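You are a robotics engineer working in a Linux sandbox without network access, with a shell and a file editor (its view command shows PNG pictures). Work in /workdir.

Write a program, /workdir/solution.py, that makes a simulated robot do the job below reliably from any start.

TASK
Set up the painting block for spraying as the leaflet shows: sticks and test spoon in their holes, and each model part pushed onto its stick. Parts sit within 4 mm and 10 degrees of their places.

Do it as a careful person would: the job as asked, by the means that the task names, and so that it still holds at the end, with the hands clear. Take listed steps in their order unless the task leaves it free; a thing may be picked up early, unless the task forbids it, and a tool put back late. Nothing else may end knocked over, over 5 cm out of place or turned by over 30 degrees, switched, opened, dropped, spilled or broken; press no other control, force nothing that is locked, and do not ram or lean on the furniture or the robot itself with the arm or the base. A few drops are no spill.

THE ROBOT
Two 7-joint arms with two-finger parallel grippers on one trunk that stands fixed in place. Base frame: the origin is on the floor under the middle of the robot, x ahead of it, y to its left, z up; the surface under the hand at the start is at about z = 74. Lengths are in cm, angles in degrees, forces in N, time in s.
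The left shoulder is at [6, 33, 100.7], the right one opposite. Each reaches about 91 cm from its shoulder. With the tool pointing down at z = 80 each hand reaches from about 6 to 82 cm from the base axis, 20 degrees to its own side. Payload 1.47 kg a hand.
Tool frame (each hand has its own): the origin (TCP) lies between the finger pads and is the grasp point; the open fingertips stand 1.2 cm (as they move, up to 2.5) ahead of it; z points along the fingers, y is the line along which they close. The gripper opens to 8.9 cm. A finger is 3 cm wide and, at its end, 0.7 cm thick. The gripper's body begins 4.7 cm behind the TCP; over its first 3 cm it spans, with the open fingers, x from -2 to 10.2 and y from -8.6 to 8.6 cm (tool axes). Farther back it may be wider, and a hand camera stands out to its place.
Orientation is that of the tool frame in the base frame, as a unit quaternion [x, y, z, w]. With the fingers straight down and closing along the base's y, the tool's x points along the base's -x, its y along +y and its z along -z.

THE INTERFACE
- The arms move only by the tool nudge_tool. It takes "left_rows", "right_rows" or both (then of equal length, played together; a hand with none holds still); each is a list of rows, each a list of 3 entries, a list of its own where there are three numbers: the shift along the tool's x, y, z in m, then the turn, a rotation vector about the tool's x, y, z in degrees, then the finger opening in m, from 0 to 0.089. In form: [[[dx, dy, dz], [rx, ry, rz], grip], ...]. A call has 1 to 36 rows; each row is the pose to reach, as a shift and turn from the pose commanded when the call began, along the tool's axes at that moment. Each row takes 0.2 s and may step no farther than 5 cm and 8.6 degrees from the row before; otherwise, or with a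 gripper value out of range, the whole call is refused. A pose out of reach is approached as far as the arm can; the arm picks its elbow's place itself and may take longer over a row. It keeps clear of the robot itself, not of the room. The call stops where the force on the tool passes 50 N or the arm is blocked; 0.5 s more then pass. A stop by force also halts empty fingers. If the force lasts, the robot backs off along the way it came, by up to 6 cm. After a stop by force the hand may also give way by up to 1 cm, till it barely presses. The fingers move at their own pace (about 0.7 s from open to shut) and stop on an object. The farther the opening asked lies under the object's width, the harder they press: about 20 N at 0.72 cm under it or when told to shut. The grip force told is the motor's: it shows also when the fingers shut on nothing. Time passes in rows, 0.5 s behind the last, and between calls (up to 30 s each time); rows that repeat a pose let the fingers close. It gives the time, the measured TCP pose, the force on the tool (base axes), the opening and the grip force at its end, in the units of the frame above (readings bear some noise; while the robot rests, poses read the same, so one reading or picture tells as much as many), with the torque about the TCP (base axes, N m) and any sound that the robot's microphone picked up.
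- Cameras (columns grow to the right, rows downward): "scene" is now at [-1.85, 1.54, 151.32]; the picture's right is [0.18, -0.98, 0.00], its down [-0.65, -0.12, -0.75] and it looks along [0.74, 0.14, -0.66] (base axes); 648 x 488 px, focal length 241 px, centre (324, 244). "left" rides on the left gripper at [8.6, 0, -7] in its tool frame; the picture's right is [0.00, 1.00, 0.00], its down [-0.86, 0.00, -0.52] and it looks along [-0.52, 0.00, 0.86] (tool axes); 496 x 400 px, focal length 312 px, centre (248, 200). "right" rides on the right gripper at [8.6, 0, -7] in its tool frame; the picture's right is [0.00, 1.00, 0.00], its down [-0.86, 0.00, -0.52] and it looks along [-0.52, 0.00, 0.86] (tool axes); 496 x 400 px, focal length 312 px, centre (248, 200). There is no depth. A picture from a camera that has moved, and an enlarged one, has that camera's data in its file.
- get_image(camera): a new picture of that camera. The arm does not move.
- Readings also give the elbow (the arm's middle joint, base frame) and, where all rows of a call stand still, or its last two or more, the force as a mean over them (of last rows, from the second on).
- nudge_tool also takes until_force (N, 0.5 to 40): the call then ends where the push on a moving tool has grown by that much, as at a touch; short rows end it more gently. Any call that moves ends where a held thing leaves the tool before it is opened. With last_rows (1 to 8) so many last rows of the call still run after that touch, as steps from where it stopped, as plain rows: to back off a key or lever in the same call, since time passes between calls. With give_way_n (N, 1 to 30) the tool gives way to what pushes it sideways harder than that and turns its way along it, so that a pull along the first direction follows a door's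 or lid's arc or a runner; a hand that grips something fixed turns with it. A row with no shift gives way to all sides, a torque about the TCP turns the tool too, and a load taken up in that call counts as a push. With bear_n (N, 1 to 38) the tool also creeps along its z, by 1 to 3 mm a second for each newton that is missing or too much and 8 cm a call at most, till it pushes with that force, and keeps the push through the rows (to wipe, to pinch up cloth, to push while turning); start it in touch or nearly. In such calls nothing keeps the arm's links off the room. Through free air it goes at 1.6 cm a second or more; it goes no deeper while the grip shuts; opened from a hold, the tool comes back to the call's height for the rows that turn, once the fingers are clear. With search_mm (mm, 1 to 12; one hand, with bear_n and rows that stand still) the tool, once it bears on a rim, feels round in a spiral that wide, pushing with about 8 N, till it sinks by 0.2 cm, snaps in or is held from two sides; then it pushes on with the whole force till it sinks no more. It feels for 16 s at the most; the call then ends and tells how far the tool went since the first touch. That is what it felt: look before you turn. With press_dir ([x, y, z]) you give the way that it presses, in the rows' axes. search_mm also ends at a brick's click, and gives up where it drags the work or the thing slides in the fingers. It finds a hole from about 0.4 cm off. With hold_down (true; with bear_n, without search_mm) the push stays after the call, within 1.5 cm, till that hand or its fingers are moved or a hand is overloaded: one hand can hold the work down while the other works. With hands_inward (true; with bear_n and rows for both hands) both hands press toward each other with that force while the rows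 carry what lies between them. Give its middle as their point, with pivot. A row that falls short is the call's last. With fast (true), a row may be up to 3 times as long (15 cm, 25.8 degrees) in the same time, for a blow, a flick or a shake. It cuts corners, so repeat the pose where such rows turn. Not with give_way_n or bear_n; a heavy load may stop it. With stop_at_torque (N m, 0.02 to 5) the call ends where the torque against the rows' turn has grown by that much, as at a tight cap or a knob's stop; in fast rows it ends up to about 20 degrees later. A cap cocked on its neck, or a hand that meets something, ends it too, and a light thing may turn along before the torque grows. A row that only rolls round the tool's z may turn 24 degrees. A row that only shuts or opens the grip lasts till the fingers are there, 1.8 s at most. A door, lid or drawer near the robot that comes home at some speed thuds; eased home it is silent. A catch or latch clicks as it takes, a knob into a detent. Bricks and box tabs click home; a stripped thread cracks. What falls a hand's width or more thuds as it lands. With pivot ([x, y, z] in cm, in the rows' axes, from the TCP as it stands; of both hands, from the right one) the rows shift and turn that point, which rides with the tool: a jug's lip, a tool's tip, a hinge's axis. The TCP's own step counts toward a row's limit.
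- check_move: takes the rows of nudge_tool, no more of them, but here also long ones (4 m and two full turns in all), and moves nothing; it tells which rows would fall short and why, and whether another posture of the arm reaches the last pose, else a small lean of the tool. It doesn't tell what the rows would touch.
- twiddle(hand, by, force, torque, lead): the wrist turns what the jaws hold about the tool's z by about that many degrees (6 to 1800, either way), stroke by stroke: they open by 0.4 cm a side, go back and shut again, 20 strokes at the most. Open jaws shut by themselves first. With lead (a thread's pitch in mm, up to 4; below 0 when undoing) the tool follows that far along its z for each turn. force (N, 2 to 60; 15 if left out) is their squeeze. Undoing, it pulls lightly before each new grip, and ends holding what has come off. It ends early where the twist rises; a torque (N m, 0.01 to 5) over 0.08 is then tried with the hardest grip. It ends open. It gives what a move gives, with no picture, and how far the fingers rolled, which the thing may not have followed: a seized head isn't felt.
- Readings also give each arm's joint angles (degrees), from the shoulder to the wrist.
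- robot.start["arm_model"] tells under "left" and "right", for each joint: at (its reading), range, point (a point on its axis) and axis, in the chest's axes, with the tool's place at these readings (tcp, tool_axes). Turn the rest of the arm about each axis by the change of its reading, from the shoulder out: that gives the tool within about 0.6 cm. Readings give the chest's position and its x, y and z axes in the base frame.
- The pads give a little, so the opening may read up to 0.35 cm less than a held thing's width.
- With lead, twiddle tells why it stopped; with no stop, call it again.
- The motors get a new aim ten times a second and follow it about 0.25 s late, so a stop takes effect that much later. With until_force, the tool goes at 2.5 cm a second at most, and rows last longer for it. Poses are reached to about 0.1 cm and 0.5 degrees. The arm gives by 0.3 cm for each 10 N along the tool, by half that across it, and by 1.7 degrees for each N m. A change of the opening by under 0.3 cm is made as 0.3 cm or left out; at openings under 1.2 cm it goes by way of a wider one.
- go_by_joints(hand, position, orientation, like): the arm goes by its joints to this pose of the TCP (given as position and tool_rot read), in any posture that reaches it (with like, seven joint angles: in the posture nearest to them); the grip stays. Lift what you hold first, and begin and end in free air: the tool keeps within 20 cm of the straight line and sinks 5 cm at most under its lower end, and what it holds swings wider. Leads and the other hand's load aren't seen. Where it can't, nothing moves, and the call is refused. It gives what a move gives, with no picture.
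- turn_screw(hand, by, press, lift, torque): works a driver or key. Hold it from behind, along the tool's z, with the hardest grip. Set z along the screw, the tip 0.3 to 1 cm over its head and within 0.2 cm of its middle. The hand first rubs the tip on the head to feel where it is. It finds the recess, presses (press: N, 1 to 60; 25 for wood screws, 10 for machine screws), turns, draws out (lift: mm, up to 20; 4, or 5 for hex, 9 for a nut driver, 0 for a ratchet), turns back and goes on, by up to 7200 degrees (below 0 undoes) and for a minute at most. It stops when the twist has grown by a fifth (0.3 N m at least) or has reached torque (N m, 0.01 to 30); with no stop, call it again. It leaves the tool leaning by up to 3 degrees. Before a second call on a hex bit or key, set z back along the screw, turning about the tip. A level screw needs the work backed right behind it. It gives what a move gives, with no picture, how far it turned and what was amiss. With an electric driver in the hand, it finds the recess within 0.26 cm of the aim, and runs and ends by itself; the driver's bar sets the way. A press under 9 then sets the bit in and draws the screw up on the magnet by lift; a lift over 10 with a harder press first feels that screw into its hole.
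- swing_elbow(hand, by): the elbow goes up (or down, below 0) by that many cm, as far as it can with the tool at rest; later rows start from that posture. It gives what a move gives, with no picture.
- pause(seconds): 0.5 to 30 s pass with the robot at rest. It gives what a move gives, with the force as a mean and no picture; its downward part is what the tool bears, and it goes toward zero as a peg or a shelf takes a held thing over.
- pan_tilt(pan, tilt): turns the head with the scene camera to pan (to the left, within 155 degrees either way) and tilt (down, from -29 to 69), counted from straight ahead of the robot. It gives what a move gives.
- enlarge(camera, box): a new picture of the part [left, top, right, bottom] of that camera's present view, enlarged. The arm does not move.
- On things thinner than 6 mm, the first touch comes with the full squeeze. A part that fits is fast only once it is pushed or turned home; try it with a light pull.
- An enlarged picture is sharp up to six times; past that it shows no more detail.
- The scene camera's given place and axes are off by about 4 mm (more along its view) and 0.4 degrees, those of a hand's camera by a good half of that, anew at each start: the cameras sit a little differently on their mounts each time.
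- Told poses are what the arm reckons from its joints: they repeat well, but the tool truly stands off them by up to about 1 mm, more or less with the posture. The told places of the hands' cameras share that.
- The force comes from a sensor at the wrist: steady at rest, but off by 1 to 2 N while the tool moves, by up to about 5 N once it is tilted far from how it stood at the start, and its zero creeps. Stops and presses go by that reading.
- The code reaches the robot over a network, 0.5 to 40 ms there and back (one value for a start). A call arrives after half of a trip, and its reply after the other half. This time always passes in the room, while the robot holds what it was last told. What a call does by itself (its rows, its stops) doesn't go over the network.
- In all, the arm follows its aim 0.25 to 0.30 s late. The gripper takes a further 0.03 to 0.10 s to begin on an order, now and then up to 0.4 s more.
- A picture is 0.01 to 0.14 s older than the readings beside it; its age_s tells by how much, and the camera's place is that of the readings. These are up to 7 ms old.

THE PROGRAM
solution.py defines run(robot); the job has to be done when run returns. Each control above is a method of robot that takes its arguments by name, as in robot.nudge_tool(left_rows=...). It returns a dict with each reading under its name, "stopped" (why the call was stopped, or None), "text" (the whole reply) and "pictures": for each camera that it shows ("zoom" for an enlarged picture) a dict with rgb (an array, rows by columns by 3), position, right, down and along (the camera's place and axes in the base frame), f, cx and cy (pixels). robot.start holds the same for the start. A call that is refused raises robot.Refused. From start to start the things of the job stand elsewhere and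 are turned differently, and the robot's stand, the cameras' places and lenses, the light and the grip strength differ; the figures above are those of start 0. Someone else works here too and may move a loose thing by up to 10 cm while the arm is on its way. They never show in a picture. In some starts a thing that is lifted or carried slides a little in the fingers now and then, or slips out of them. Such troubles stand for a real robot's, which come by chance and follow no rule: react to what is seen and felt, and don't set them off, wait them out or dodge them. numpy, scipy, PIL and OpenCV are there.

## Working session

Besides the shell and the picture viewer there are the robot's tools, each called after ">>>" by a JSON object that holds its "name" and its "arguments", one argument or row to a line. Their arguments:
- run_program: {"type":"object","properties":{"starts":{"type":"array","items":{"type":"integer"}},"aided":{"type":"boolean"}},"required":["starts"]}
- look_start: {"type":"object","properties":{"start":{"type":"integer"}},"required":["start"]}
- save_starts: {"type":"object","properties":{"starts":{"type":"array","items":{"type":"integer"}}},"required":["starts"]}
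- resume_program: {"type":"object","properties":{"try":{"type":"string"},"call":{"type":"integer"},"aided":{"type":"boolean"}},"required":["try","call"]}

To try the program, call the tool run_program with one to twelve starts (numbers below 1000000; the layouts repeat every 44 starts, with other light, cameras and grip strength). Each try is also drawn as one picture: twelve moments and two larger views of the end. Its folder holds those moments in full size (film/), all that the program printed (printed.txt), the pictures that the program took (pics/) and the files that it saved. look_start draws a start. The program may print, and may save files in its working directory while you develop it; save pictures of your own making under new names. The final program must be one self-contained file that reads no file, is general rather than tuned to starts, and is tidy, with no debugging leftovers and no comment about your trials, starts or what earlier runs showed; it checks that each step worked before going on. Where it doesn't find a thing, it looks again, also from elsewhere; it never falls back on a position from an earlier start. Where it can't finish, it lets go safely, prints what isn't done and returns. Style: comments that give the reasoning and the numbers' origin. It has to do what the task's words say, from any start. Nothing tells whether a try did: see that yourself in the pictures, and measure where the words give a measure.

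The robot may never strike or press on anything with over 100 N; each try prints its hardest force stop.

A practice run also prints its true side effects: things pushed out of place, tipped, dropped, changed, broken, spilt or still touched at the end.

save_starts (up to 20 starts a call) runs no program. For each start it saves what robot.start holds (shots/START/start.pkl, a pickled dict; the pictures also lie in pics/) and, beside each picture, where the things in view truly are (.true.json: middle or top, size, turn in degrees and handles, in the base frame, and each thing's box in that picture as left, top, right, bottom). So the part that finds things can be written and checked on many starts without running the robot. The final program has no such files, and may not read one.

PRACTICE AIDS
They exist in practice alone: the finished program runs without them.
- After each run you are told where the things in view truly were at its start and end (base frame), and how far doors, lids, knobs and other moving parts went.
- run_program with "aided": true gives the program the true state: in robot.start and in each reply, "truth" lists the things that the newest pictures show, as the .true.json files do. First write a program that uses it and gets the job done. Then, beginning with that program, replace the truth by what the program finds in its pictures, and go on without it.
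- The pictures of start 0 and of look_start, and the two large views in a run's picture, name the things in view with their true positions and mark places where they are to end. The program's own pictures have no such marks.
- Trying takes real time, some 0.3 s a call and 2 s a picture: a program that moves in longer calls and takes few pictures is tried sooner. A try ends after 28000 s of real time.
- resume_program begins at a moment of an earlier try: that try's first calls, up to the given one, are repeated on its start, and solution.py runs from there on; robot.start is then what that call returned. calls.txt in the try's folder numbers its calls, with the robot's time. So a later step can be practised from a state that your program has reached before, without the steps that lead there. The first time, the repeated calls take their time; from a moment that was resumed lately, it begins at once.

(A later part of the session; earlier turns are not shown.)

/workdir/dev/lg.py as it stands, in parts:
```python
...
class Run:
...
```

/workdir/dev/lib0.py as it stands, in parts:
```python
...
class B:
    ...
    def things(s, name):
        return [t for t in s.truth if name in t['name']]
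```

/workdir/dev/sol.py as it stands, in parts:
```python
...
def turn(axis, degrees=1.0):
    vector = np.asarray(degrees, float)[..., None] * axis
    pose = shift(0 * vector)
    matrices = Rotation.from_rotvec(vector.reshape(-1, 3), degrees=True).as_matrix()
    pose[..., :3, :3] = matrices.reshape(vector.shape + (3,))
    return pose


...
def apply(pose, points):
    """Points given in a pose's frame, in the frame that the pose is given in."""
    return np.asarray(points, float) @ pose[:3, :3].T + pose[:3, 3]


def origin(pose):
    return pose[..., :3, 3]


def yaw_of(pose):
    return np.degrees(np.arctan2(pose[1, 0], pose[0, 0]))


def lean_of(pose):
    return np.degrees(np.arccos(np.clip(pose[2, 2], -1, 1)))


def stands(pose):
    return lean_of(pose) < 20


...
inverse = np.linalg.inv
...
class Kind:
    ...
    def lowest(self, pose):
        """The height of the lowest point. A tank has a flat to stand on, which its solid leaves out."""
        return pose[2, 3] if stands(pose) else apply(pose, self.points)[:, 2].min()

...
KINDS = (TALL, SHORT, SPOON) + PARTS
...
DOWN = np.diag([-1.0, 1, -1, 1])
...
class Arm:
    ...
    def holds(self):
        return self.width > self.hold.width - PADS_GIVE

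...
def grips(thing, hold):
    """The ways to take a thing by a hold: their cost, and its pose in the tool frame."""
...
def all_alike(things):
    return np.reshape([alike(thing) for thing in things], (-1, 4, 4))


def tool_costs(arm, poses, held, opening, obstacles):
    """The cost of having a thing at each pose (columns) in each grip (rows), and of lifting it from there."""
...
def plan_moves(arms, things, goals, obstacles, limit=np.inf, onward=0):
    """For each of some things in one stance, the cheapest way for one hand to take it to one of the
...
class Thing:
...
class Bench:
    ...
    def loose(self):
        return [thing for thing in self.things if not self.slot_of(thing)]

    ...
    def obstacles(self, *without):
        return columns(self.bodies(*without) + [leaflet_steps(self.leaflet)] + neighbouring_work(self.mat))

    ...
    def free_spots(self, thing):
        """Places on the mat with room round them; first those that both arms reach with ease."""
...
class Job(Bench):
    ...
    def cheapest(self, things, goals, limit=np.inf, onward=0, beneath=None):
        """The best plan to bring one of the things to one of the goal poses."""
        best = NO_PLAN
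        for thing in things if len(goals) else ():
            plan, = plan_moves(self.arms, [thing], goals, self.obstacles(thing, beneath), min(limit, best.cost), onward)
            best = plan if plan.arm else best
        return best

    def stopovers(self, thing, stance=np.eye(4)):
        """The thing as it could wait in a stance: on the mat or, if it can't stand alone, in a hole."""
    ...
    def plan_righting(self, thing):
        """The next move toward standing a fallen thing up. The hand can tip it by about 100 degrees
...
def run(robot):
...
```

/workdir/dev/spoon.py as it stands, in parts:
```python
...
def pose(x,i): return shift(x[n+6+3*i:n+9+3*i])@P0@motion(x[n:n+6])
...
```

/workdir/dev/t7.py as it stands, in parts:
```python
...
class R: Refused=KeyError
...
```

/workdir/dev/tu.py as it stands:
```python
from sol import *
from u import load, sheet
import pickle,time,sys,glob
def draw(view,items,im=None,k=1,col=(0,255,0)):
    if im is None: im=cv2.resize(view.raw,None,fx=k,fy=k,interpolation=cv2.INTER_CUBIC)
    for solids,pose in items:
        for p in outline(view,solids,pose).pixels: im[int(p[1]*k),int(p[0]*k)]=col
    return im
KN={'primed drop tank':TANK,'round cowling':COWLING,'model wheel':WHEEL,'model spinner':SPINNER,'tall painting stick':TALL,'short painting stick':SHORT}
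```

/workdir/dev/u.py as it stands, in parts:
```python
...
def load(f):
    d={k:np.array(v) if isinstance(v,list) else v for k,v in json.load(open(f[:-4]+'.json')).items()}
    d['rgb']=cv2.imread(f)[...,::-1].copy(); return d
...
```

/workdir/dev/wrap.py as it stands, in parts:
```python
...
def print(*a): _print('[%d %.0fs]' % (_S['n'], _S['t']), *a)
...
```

View /workdir/runs/018_start8/film.png

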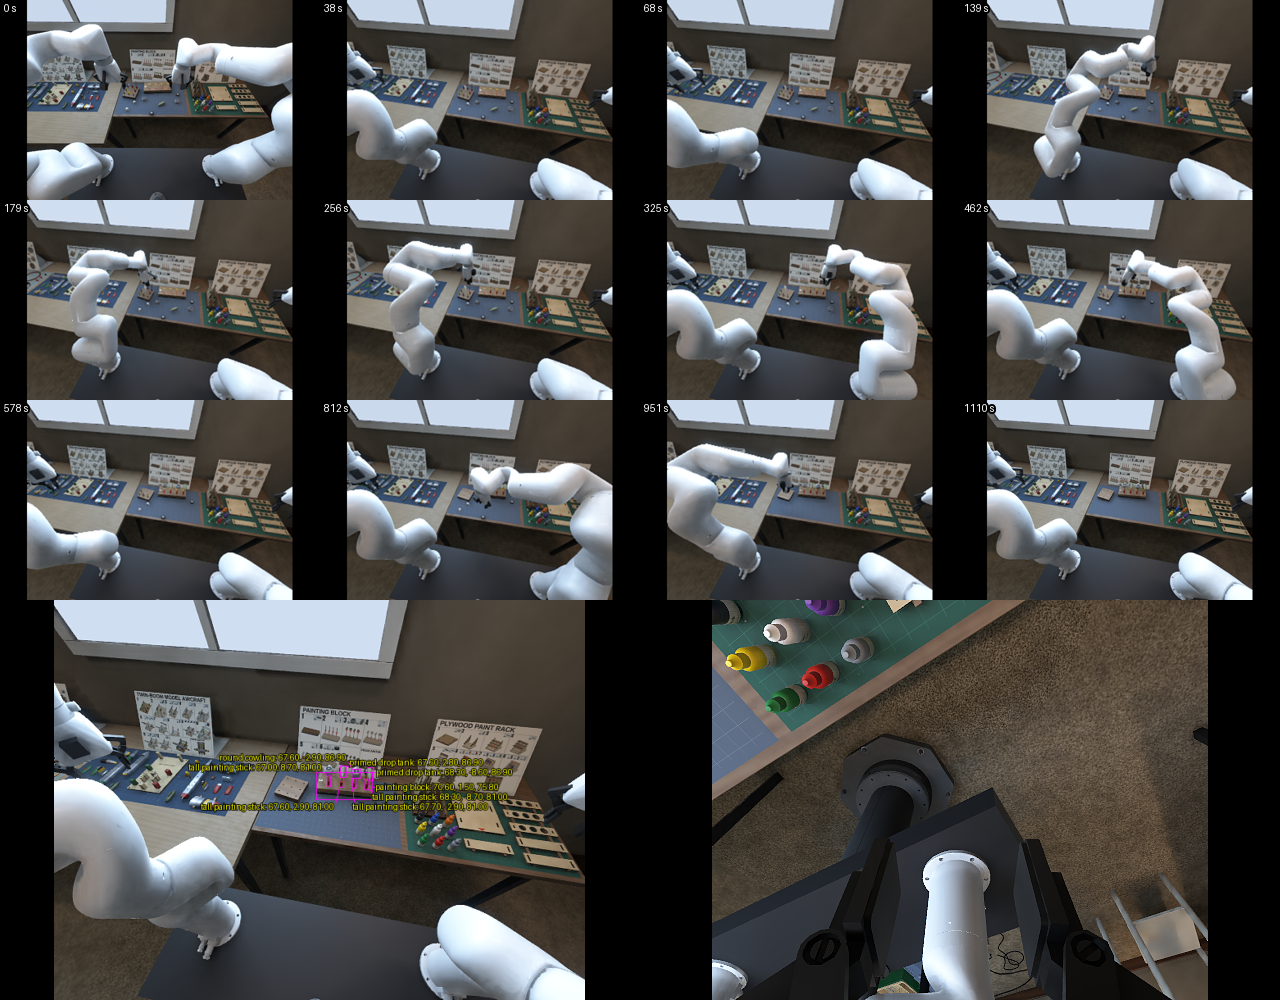

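```bash
cd /workdir/dev; cat > t13.py <<'EOF'
from t7 import *
from lg import Run
KB={k.name:k for k in KINDS}
def from_state(name,n,cls=None):
    r=Run(name); s=int(name.split('start')[1]); e=[e for e in r.log if e['tag']=='state' and e['n']<=n][-1]
    R_=R(); R_.start=pickle.load(open(f'../shots/{s%44}/start.pkl','rb')); j=(cls or Dry)(R_); j.out=[]
    j.mat,j.leaflet,j.head_mount=e['mat'],e['leaflet'],e['head']
    for f,p in zip(j.fixtures,e['fixtures']): f.pose=p
    for sl in j.slots: sl.thing=None
    j.things=[]
    for k,p,i in e['things']:
        t=Thing(KB[k],p); j.things.append(t)
        if i is not None: j.slots[i].thing=t
    for a,p in zip(j.arms,e['parked']): a.parked=p
    return j,r
if __name__=='__main__':
    j,r=from_state('018_start1',420)
    t=[t for t in j.loose() if not stands(t.pose)][0]
    print(t.pose, t.kind.lowest(t.pose))
    for h in t.kind.holds:
        for c,g in grips(t,h): print('%.1f'%c, lean_of(t.pose@inverse(g)@DOWN), 'tilt in thing', lean_of(inverse(g)@DOWN), origin(g))
    print(j.free_spots(t))
EOF
OMP_NUM_THREADS=1 python3 t13.py | head -120
```

```text
[[-0.25  0.58 -0.77 62.38]
 [ 0.18  0.81  0.55 -7.1 ]
 [ 0.95  0.   -0.31 75.58]
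 [ 0.    0.    0.    1.  ]] 74.0
5.7 54.00050912060517 tilt in thing 162.00000000000003 [-1.42  0.    1.13]
5.1 54.00050912060517 tilt in thing 162.00000000000003 [-1.42  0.    0.33]
6.8 54.00050912060517 tilt in thing 162.00000000000003 [-1.42  0.    1.5 ]
6.3 54.00050912060517 tilt in thing 162.00000000000003 [-0.22  0.    1.52]
4.6 48.00050912060515 tilt in thing 156.00000000000003 [-1.48  0.    1.16]
4.0 48.00050912060515 tilt in thing 156.00000000000003 [-1.48  0.    0.36]
5.7 48.00050912060515 tilt in thing 156.00000000000003 [-1.48  0.    1.53]
5.2 48.00050912060515 tilt in thing 156.00000000000003 [-0.28  0.    1.42]
5.5 48.00050912060515 tilt in thing 156.00000000000003 [-0.28  0.    1.53]
3.7 42.000509120605145 tilt in thing 150.00000000000003 [-1.55  0.    1.19]
3.1 42.000509120605145 tilt in thing 150.00000000000003 [-1.55  0.    0.39]
4.8 42.000509120605145 tilt in thing 150.00000000000003 [-1.55  0.    1.56]
4.3 42.000509120605145 tilt in thing 150.00000000000003 [-0.35  0.    1.34]
4.9 42.000509120605145 tilt in thing 150.00000000000003 [-0.35  0.    1.56]
2.9 36.00050912060517 tilt in thing 144.0 [-1.61  0.    1.23]
2.3 36.00050912060517 tilt in thing 144.0 [-1.61  0.    0.43]
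4.0 36.00050912060517 tilt in thing 144.0 [-1.61  0.    1.6 ]
3.5 36.00050912060517 tilt in thing 144.0 [-0.41  0.    1.27]
4.4 36.00050912060517 tilt in thing 144.0 [-0.41  0.    1.6 ]
2.2 30.000509120605138 tilt in thing 138.00000000000003 [-1.52  0.    1.28]
1.6 30.000509120605138 tilt in thing 138.00000000000003 [-1.52  0.    0.6 ]
3.3 30.000509120605138 tilt in thing 138.00000000000003 [-1.52  0.    1.65]
2.6 30.000509120605138 tilt in thing 138.00000000000003 [-0.47  0.    1.21]
2.8 30.000509120605138 tilt in thing 138.00000000000003 [-0.47  0.    1.28]
3.9 30.000509120605138 tilt in thing 138.00000000000003 [-0.47  0.    1.65]
1.6 24.00050912060513 tilt in thing 131.99999999999997 [-1.38  0.    1.33]
1.0 24.00050912060513 tilt in thing 131.99999999999997 [-1.38  0.    0.78]
2.7 24.00050912060513 tilt in thing 131.99999999999997 [-1.38  0.    1.7 ]
1.9 24.00050912060513 tilt in thing 131.99999999999997 [-0.52  0.    1.16]
2.4 24.00050912060513 tilt in thing 131.99999999999997 [-0.52  0.    1.33]
3.5 24.00050912060513 tilt in thing 131.99999999999997 [-0.52  0.    1.7 ]
1.2 18.000509120605134 tilt in thing 126.00000000000003 [-1.22  0.    1.38]
0.6 18.000509120605134 tilt in thing 126.00000000000003 [-1.22  0.    0.9 ]
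2.3 18.000509120605134 tilt in thing 126.00000000000003 [-1.22  0.    1.75]
1.2 18.000509120605134 tilt in thing 126.00000000000003 [-0.57  0.    1.11]
1.8 18.000509120605134 tilt in thing 126.00000000000003 [-0.57  0.    1.38]
2.9 18.000509120605134 tilt in thing 126.00000000000003 [-0.57  0.    1.75]
0.9 12.000509120605189 tilt in thing 120.00000000000001 [-1.04  0.    1.45]
0.3 12.000509120605189 tilt in thing 120.00000000000001 [-1.04  0.    0.97]
2.0 12.000509120605189 tilt in thing 120.00000000000001 [-1.04  0.    1.82]
1.3 12.000509120605189 tilt in thing 120.00000000000001 [-0.61  0.    1.45]
0.7 12.000509120605189 tilt in thing 120.00000000000001 [-0.61  0.    1.06]
2.4 12.000509120605189 tilt in thing 120.00000000000001 [-0.61  0.    1.82]
0.7 6.00050912060523 tilt in thing 114.0 [-0.86  0.    1.51]
0.1 6.00050912060523 tilt in thing 114.0 [-0.86  0.    0.99]
1.8 6.00050912060523 tilt in thing 114.0 [-0.86  0.    1.88]
0.9 6.00050912060523 tilt in thing 114.0 [-0.64  0.    1.51]
0.3 6.00050912060523 tilt in thing 114.0 [-0.64  0.    1.02]
2.0 6.00050912060523 tilt in thing 114.0 [-0.64  0.    1.88]
0.6 0.0005091197648348274 tilt in thing 108.00000000000001 [-0.67  0.    1.58]
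0.0 0.0005091197648348274 tilt in thing 108.00000000000001 [-0.67  0.    0.96]
1.7 0.0005091197648348274 tilt in thing 108.00000000000001 [-0.67  0.    1.95]
0.6 0.0005091197648348274 tilt in thing 108.00000000000001 [-0.67  0.    1.58]
0.0 0.0005091197648348274 tilt in thing 108.00000000000001 [-0.67  0.    0.96]
1.7 0.0005091197648348274 tilt in thing 108.00000000000001 [-0.67  0.    1.95]
0.7 5.9994908793946164 tilt in thing 102.00000000000003 [-0.46  0.    1.65]
0.1 5.9994908793946164 tilt in thing 102.00000000000003 [-0.46  0.    1.13]
1.8 5.9994908793946164 tilt in thing 102.00000000000003 [-0.46  0.    2.02]
0.9 5.9994908793946164 tilt in thing 102.00000000000003 [-0.68  0.    1.65]
0.3 5.9994908793946164 tilt in thing 102.00000000000003 [-0.68  0.    1.16]
2.0 5.9994908793946164 tilt in thing 102.00000000000003 [-0.68  0.    2.02]
0.8 11.99949087939478 tilt in thing 96.00000000000001 [-0.26  0.    1.72]
0.2 11.99949087939478 tilt in thing 96.00000000000001 [-0.26  0.    1.25]
2.0 11.99949087939478 tilt in thing 96.00000000000001 [-0.26  0.    2.09]
1.3 11.99949087939478 tilt in thing 96.00000000000001 [-0.7   0.    1.72]
0.7 11.99949087939478 tilt in thing 96.00000000000001 [-0.7   0.    1.34]
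2.4 11.99949087939478 tilt in thing 96.00000000000001 [-0.7   0.    2.09]
1.2 17.999490879394777 tilt in thing 90.00000000000001 [-0.05  0.    1.8 ]
0.6 17.999490879394777 tilt in thing 90.00000000000001 [-0.05  0.    1.31]
2.3 17.999490879394777 tilt in thing 90.00000000000001 [-0.05  0.    2.17]
1.2 17.999490879394777 tilt in thing 90.00000000000001 [-0.7   0.    1.52]
1.8 17.999490879394777 tilt in thing 90.00000000000001 [-0.7  0.   1.8]
2.9 17.999490879394777 tilt in thing 90.00000000000001 [-0.7   0.    2.17]
1.6 23.999490879394788 tilt in thing 84.00000000000003 [0.16 0.   1.87]
1.0 23.999490879394788 tilt in thing 84.00000000000003 [0.16 0.   1.32]
2.7 23.999490879394788 tilt in thing 84.00000000000003 [0.16 0.   2.24]
1.9 23.999490879394788 tilt in thing 84.00000000000003 [-0.7  0.   1.7]
2.4 23.999490879394788 tilt in thing 84.00000000000003 [-0.7   0.    1.87]
3.5 23.999490879394788 tilt in thing 84.00000000000003 [-0.7   0.    2.24]
2.2 29.99949087939482 tilt in thing 78.0 [0.37 0.   1.94]
1.6 29.99949087939482 tilt in thing 78.0 [0.37 0.   1.27]
3.3 29.99949087939482 tilt in thing 78.0 [0.37 0.   2.31]
2.6 29.99949087939482 tilt in thing 78.0 [-0.68  0.    1.88]
2.8 29.99949087939482 tilt in thing 78.0 [-0.68  0.    1.94]
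3.9 29.99949087939482 tilt in thing 78.0 [-0.68  0.    2.31]
2.8 35.9994908793948 tilt in thing 72.00000000000003 [0.53 0.   2.01]
2.2 35.9994908793948 tilt in thing 72.00000000000003 [0.53 0.   1.21]
4.0 35.9994908793948 tilt in thing 72.00000000000003 [0.53 0.   2.38]
3.4 35.9994908793948 tilt in thing 72.00000000000003 [-0.67  0.    2.05]
4.4 35.9994908793948 tilt in thing 72.00000000000003 [-0.67  0.    2.38]
3.7 41.999490879394784 tilt in thing 66.00000000000003 [0.56 0.   2.08]
3.1 41.999490879394784 tilt in thing 66.00000000000003 [0.56 0.   1.28]
4.8 41.999490879394784 tilt in thing 66.00000000000003 [0.56 0.   2.45]
4.3 41.999490879394784 tilt in thing 66.00000000000003 [-0.64  0.    2.23]
4.9 41.999490879394784 tilt in thing 66.00000000000003 [-0.64  0.    2.45]
4.6 47.999490879394834 tilt in thing 59.999999999999986 [0.59 0.   2.15]
4.0 47.999490879394834 tilt in thing 59.999999999999986 [0.59 0.   1.35]
5.7 47.999490879394834 tilt in thing 59.999999999999986 [0.59 0.   2.52]
5.2 47.999490879394834 tilt in thing 59.999999999999986 [-0.61  0.    2.41]
5.5 47.999490879394834 tilt in thing 59.999999999999986 [-0.61  0.    2.52]
5.7 53.99949087939483 tilt in thing 54.00000000000001 [0.63 0.   2.21]
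5.1 53.99949087939483 tilt in thing 54.00000000000001 [0.63 0.   1.41]
6.8 53.99949087939483 tilt in thing 54.00000000000001 [0.63 0.   2.58]
6.3 53.99949087939483 tilt in thing 54.00000000000001 [-0.57  0.    2.6 ]
5.7 53.99949087939483 tilt in thing 53.99999999999999 [-0.63  0.    2.21]
5.1 53.99949087939483 tilt in thing 53.99999999999999 [-0.63  0.    1.41]
6.8 53.99949087939483 tilt in thing 53.99999999999999 [-0.63 -0.    2.58]
6.3 53.99949087939483 tilt in thing 53.99999999999999 [0.57 0.   2.6 ]
4.6 47.999490879394834 tilt in thing 59.999999999999986 [-0.59  0.    2.15]
4.0 47.999490879394834 tilt in thing 59.999999999999986 [-0.59 -0.    1.35]
5.7 47.999490879394834 tilt in thing 59.999999999999986 [-0.59  0.    2.52]
5.2 47.999490879394834 tilt in thing 59.999999999999986 [0.61 0.   2.41]
5.5 47.999490879394834 tilt in thing 59.999999999999986 [0.61 0.   2.52]
3.7 41.99949087939482 tilt in thing 65.99999999999999 [-0.56  0.    2.08]
3.1 41.99949087939482 tilt in thing 65.99999999999999 [-0.56  0.    1.28]
4.8 41.99949087939482 tilt in thing 65.99999999999999 [-0.56  0.    2.45]
```

```bash
cd /workdir/dev; cat > /tmp/a.py <<'EOF'
import sys; sys.path.insert(0,'/workdir/dev')
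from t13 import *
j,r=from_state('018_start1',420)
t=[t for t in j.loose() if not stands(t.pose)][0]
kind=t.kind; h=kind.holds[0]
goals = all_alike(j.stopovers(t))[::2]
goals = np.concatenate([goals @ turn(X if kind.keyed else Y, lean) for lean in (-14, 14)])
print(j.free_spots(t), j.block.pose[:2,3], yaw_of(j.block.pose))
obs=j.obstacles(t)
for c,g in grips(t,h):
    if lean_of(inverse(g)@DOWN)>80: continue
    print('%.1f lean %.0f in thing %.0f'%(c, lean_of(t.pose@inverse(g)@DOWN), lean_of(inverse(g)@DOWN)), apply(g,h.point), *['%s pick %.1f (free %.1f) place %.1f'%(a.side,tool_costs(a,t.pose[None],g[None],4,obs).min(),tool_costs(a,t.pose[None],g[None],4,[]).min(), tool_costs(a,goals,g[None],3.6,obs).min()) for a in j.arms])
EOF
OMP_NUM_THREADS=1 python3 /tmp/a.py; python3 lg.py 018_start1 420
```

```text
[array([47.1, -2.6, 74. ]), array([54.1, -5.6, 74. ]), array([61.1, -5.6, 74. ]), array([68.1, -4.6, 74. ])] [63.48 11.02] -167.1553045061619
2.2 lean 30 in thing 78 [1.05 0.   1.8 ] right pick 1.1 (free 0.0) place inf left pick inf (free inf) place inf
1.6 lean 30 in thing 78 [1.05 0.   1.12] right pick 2.1 (free 0.3) place inf left pick inf (free inf) place inf
3.3 lean 30 in thing 78 [1.05 0.   2.17] right pick 1.6 (free 0.0) place inf left pick inf (free inf) place inf
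2.6 lean 30 in thing 78 [0.   0.   1.73] right pick 5.1 (free 0.3) place inf left pick inf (free inf) place inf
2.8 lean 30 in thing 78 [0.  0.  1.8] right pick 4.5 (free 0.0) place inf left pick inf (free inf) place inf
3.9 lean 30 in thing 78 [-0.    0.    2.17] right pick 4.6 (free 0.0) place inf left pick inf (free inf) place inf
2.8 lean 36 in thing 72 [1.2 0.  1.8] right pick 5.7 (free 0.0) place inf left pick inf (free inf) place inf
2.2 lean 36 in thing 72 [1.2 0.  1. ] right pick 5.6 (free 0.6) place inf left pick inf (free inf) place inf
4.0 lean 36 in thing 72 [1.2  0.   2.17] right pick 5.4 (free 0.0) place inf left pick inf (free inf) place inf
3.4 lean 36 in thing 72 [0.   0.   1.84] right pick 7.0 (free 0.7) place inf left pick inf (free inf) place inf
4.4 lean 36 in thing 72 [-0.    0.    2.17] right pick 5.4 (free 0.2) place inf left pick inf (free inf) place inf
3.7 lean 42 in thing 66 [1.2 0.  1.8] right pick 6.9 (free 3.5) place inf left pick inf (free inf) place inf
3.1 lean 42 in thing 66 [1.2 0.  1. ] right pick inf (free inf) place inf left pick inf (free inf) place inf
4.8 lean 42 in thing 66 [1.2  0.   2.17] right pick 5.5 (free 1.5) place inf left pick inf (free inf) place inf
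4.3 lean 42 in thing 66 [0.   0.   1.94] right pick inf (free inf) place 7.6 left pick inf (free inf) place 5.5
4.9 lean 42 in thing 66 [0.   0.   2.17] right pick inf (free inf) place 6.7 left pick inf (free inf) place 4.7
4.6 lean 48 in thing 60 [1.2 0.  1.8] right pick inf (free inf) place inf left pick inf (free inf) place inf
4.0 lean 48 in thing 60 [1.2 0.  1. ] right pick inf (free inf) place inf left pick inf (free inf) place inf
5.7 lean 48 in thing 60 [1.2  0.   2.17] right pick inf (free inf) place inf left pick inf (free inf) place inf
5.2 lean 48 in thing 60 [0.   0.   2.06] right pick inf (free inf) place 5.2 left pick inf (free inf) place 4.5
5.5 lean 48 in thing 60 [-0.    0.    2.17] right pick inf (free inf) place 4.7 left pick inf (free inf) place 4.0
5.7 lean 54 in thing 54 [1.2 0.  1.8] right pick inf (free inf) place inf left pick inf (free inf) place inf
5.1 lean 54 in thing 54 [1.2 0.  1. ] right pick inf (free inf) place inf left pick inf (free inf) place inf
6.8 lean 54 in thing 54 [1.2  0.   2.17] right pick inf (free inf) place inf left pick inf (free inf) place inf
6.3 lean 54 in thing 54 [0.   0.   2.19] right pick inf (free inf) place 3.5 left pick inf (free inf) place 3.3
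5.7 lean 54 in thing 54 [-1.2  0.   1.8] right pick 7.4 (free 1.2) place inf left pick inf (free inf) place inf
5.1 lean 54 in thing 54 [-1.2  0.   1. ] right pick 8.2 (free 1.2) place inf left pick inf (free inf) place inf
6.8 lean 54 in thing 54 [-1.2  -0.    2.17] right pick 6.9 (free 1.2) place inf left pick inf (free inf) place inf
6.3 lean 54 in thing 54 [-0.    0.    2.19] right pick 7.5 (free 1.8) place inf left pick inf (free inf) place inf
4.6 lean 48 in thing 60 [-1.2  0.   1.8] right pick 7.8 (free 0.7) place inf left pick inf (free inf) place inf
4.0 lean 48 in thing 60 [-1.2 -0.   1. ] right pick 7.3 (free 0.7) place inf left pick inf (free inf) place inf
5.7 lean 48 in thing 60 [-1.2   0.    2.17] right pick 7.7 (free 0.6) place inf left pick inf (free inf) place inf
5.2 lean 48 in thing 60 [0.   0.   2.06] right pick 7.7 (free 1.2) place inf left pick inf (free inf) place inf
5.5 lean 48 in thing 60 [-0.    0.    2.17] right pick 7.2 (free 0.8) place inf left pick inf (free inf) place inf
3.7 lean 42 in thing 66 [-1.2  0.   1.8] right pick 6.0 (free 0.2) place inf left pick inf (free inf) place inf
3.1 lean 42 in thing 66 [-1.2  0.   1. ] right pick 5.7 (free 0.2) place inf left pick inf (free inf) place inf
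4.8 lean 42 in thing 66 [-1.2   0.    2.17] right pick 5.7 (free 0.2) place inf left pick inf (free inf) place inf
4.3 lean 42 in thing 66 [0.   0.   1.94] right pick 7.6 (free 0.7) place inf left pick inf (free inf) place inf
4.9 lean 42 in thing 66 [-0.    0.    2.17] right pick 7.1 (free 0.3) place inf left pick inf (free inf) place inf
2.8 lean 36 in thing 72 [-1.2 -0.   1.8] right pick 5.8 (free 0.0) place inf left pick inf (free inf) place inf
2.2 lean 36 in thing 72 [-1.2 -0.   1. ] right pick 5.3 (free 0.2) place inf left pick inf (free inf) place inf
4.0 lean 36 in thing 72 [-1.2   0.    2.17] right pick 5.3 (free 0.0) place inf left pick inf (free inf) place inf
3.4 lean 36 in thing 72 [ 0.   -0.    1.84] right pick 6.1 (free 0.4) place inf left pick inf (free inf) place inf
4.4 lean 36 in thing 72 [ 0.   -0.    2.17] right pick 5.6 (free 0.0) place inf left pick inf (free inf) place inf
2.2 lean 30 in thing 78 [-1.05  0.    1.8 ] right pick 0.7 (free 0.0) place inf left pick inf (free inf) place inf
1.6 lean 30 in thing 78 [-1.05  0.    1.12] right pick 1.5 (free 0.3) place inf left pick inf (free inf) place inf
3.3 lean 30 in thing 78 [-1.05  0.    2.17] right pick 1.1 (free 0.0) place inf left pick inf (free inf) place inf
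2.6 lean 30 in thing 78 [0.   0.   1.73] right pick 4.4 (free 0.3) place inf left pick inf (free inf) place inf
2.8 lean 30 in thing 78 [0.  0.  1.8] right pick 3.9 (free 0.0) place inf left pick inf (free inf) place inf
3.9 lean 30 in thing 78 [0.   0.   2.17] right pick 4.1 (free 0.0) place inf left pick inf (free inf) place inf
```

```bash
cd /workdir/dev; cat > /tmp/a.py <<'EOF'
import sys; sys.path.insert(0,'/workdir/dev')
from t13 import *
j,r=from_state('018_start1',420)
t=[t for t in j.loose() if not stands(t.pose)][0]
kind=t.kind; h=kind.holds[0]
goals = all_alike(j.stopovers(t))[::2]
goals = np.concatenate([goals @ turn(X if kind.keyed else Y, lean) for lean in (-14, 14)])
waits=j.stopovers(t,kind.flat_stances[1]); print(len(waits))
t0=time.time()
sec=plan_moves(j.arms,waits,goals,j.obstacles(t)); print([round(p.cost,1) for p in sec], time.time()-t0)
for e in r.moves:
    if 400<=e['n']<=407: print(e['n'],e['r']['left_position'],e['r']['time_s'],len(e['kw'].get('left_rows',[])))
EOF
OMP_NUM_THREADS=1 python3 /tmp/a.py
```

```text
48
[np.float64(8.1), inf, inf, np.float64(8.7), np.float64(8.1), np.float64(8.1), np.float64(8.7), np.float64(8.2), np.float64(8.2), np.float64(8.2), np.float64(8.1), np.float64(8.1), np.float64(8.4), np.float64(8.6), inf, inf, np.float64(10.8), np.float64(8.1), np.float64(8.5), np.float64(8.5), np.float64(8.6), np.float64(8.6), np.float64(8.1), np.float64(8.1), inf, inf, inf, inf, inf, np.float64(9.1), np.float64(8.5), np.float64(8.2), np.float64(8.6), np.float64(8.0), np.float64(8.1), np.float64(9.4), inf, inf, inf, inf, inf, inf, np.float64(8.3), np.float64(7.7), np.float64(8.0), np.float64(8.7), np.float64(11.3), inf] 45.02272033691406
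400 [51.69, -1.4, 80.44] 738.6 5
402 [51.69, -1.3, 76.74] 741.3 10
403 [51.68, -1.34, 76.83] 742.6 2
404 [51.6, -1.33, 80.61] 744.0 4
405 [51.59, -1.23, 92.74] 746.1 7
406 [54.3, 0.67, 93.06] 748.0 21
407 [29.94, 65.0, 109.97] 752.9 20
```

View /tmp/m.png

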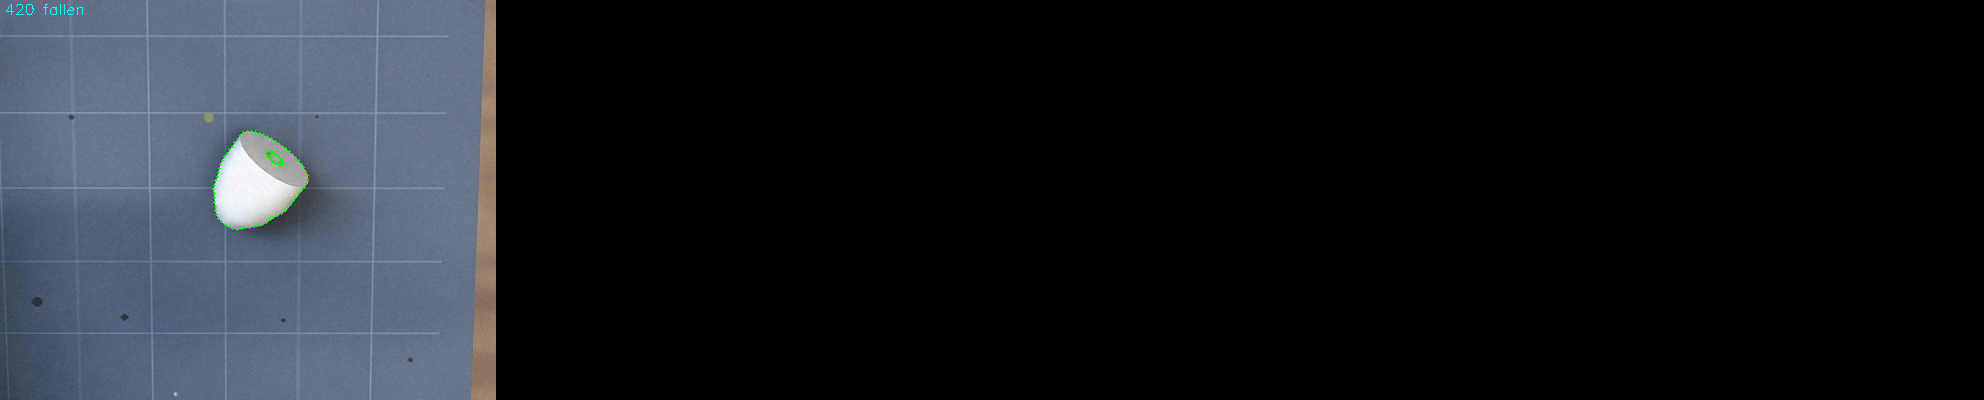

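```bash
cd /workdir/dev; cat > /tmp/a.py <<'EOF'
import sys; sys.path.insert(0,'/workdir/dev')
from t13 import *
j,r=from_state('018_start1',420)
t=[t for t in j.loose() if not stands(t.pose)][0]
kind=t.kind; h=kind.holds[0]
waits=j.stopovers(t,kind.flat_stances[1]); print(len(waits), waits[0].pose)
t0=time.time()
p=j.cheapest([t],all_alike(waits)); print(p.cost, time.time()-t0)
import cProfile
cProfile.run('p=j.plan_righting(t)','/tmp/prof'); print(p.cost)
import pstats; pstats.Stats('/tmp/prof').sort_stats('cumtime').print_stats(18)
EOF
OMP_NUM_THREADS=1 python3 /tmp/a.py | cut -c1-160
```

```text
48 [[ 0.   0.   1.  45.7]
 [ 0.   1.   0.  -2.6]
 [-1.   0.   0.  75.3]
 [ 0.   0.   0.   1. ]]
inf 2.5502047538757324
inf
Thu Dec 24 11:50:10 2026    /tmp/prof

         7604977 function calls in 70.234 seconds

   Ordered by: cumulative time
   List reduced from 230 to 18 due to restriction <18>

   ncalls  tottime  percall  cumtime  percall filename:lineno(function)
        1    0.000    0.000   70.234   70.234 {built-in method builtins.exec}
        1    0.000    0.000   70.234   70.234 <string>:1(<module>)
        1    0.001    0.001   70.234   70.234 /workdir/dev/sol.py:1742(plan_righting)
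        3    0.052    0.017   70.019   23.340 /workdir/dev/sol.py:1120(plan_moves)
      624    0.204    0.000   69.713    0.112 /workdir/dev/sol.py:1107(tool_costs)
        1    0.000    0.000   58.825   58.825 /workdir/dev/sol.py:1734(plan_relay)
      506    0.849    0.002   58.560    0.116 /workdir/dev/sol.py:890(effort)
      462   11.778    0.025   37.773    0.082 /workdir/dev/sol.py:746(clearance)
      900    3.035    0.003   28.288    0.031 /workdir/dev/sol.py:862(solve)
    13962    7.956    0.001   18.416    0.001 /workdir/dev/sol.py:853(forward)
   239210   18.243    0.000   18.243    0.000 /workdir/dev/sol.py:737(beside)
        2    0.001    0.000   14.054    7.027 /workdir/dev/sol.py:1715(cheapest)
   320215    7.169    0.000    7.169    0.000 {method 'reduce' of 'numpy.ufunc' objects}
    99108    4.413    0.000    6.517    0.000 /workdir/dev/sol.py:30(turn)
   310245    2.346    0.000    4.597    0.000 /workdir/dev/sol.py:23(shift)
   247375    0.342    0.000    4.416    0.000 {method 'min' of 'numpy.ndarray' objects}
```

```bash
cd /workdir/dev; cat > /tmp/a.py <<'EOF'
import sys; sys.path.insert(0,'/workdir/dev')
from t13 import *
j,r=from_state('018_start1',420)
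t=[t for t in j.loose() if not stands(t.pose)][0]
kind=t.kind; h=kind.holds[0]
waits=j.stopovers(t,kind.flat_stances[1]); goals=all_alike(waits); obs=j.obstacles(t)
for c,g in sorted(grips(t,h),key=lambda o:o[0])[:40:4]:
    print('%.1f lean %.0f in thing %.0f'%(c, lean_of(t.pose@inverse(g)@DOWN), lean_of(inverse(g)@DOWN)), apply(g,h.point), *['%s pick %.1f (free %.1f) place %.1f'%(a.side,tool_costs(a,t.pose[None],g[None],4,obs).min(),tool_costs(a,t.pose[None],g[None],4,[]).min(), tool_costs(a,goals,g[None],3.6,obs).min()) for a in j.arms])
print(plan_moves(j.arms,[t],goals,obs)[0].cost)
print(sorted(c for c,g in grips(t,h))[:5], sum(np.isnan(c) for c,g in grips(t,h)))
EOF
OMP_NUM_THREADS=1 python3 /tmp/a.py | cut -c1-160; grep -n "def cheapest" -A8 sol.py
```

```text
0.0 lean 0 in thing 108 [ 0.   -0.    1.18] right pick 0.0 (free 0.0) place inf left pick 0.0 (free 0.0) place inf
0.1 lean 6 in thing 102 [0.22 0.   1.28] right pick 0.0 (free 0.0) place inf left pick inf (free inf) place inf
0.2 lean 12 in thing 96 [0.44 0.   1.32] right pick 0.0 (free 0.0) place inf left pick inf (free inf) place inf
0.3 lean 6 in thing 102 [0.  0.  1.3] right pick 0.0 (free 0.0) place inf left pick inf (free inf) place inf
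0.6 lean 18 in thing 90 [0.65 0.   1.31] right pick 0.0 (free 0.0) place inf left pick inf (free inf) place inf
0.6 lean 0 in thing 108 [ 0.  -0.   1.8] right pick 0.0 (free 0.0) place inf left pick 0.0 (free 0.0) place inf
0.7 lean 6 in thing 102 [0.22 0.   1.8 ] right pick 0.0 (free 0.0) place inf left pick inf (free inf) place inf
0.7 lean 12 in thing 96 [0.   0.   1.41] right pick 0.0 (free 0.0) place inf left pick inf (free inf) place inf
0.8 lean 12 in thing 96 [0.44 0.   1.8 ] right pick 0.0 (free 0.0) place inf left pick inf (free inf) place inf
0.9 lean 6 in thing 102 [0.  0.  1.8] right pick 0.0 (free 0.0) place inf left pick inf (free inf) place inf
inf
[np.float64(4.5000382988894237e-10), np.float64(4.5000509539144073e-10), np.float64(1.8707462319456585e-05), np.float64(1.8707462321100273e-05), np.float64(0.06
1715:    def cheapest(self, things, goals, limit=np.inf, onward=0, beneath=None):
1716-        """The best plan to bring one of the things to one of the goal poses."""
1717-        best = NO_PLAN
1718-        for thing in things if len(goals) else ():
1719-            plan, = plan_moves(self.arms, [thing], goals, self.obstacles(thing, beneath), min(limit, best.cost), onward)
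1720-            best = plan if plan.arm else best
1721-        return best
1722-
1723-    def stopovers(self, thing, stance=np.eye(4)):
```

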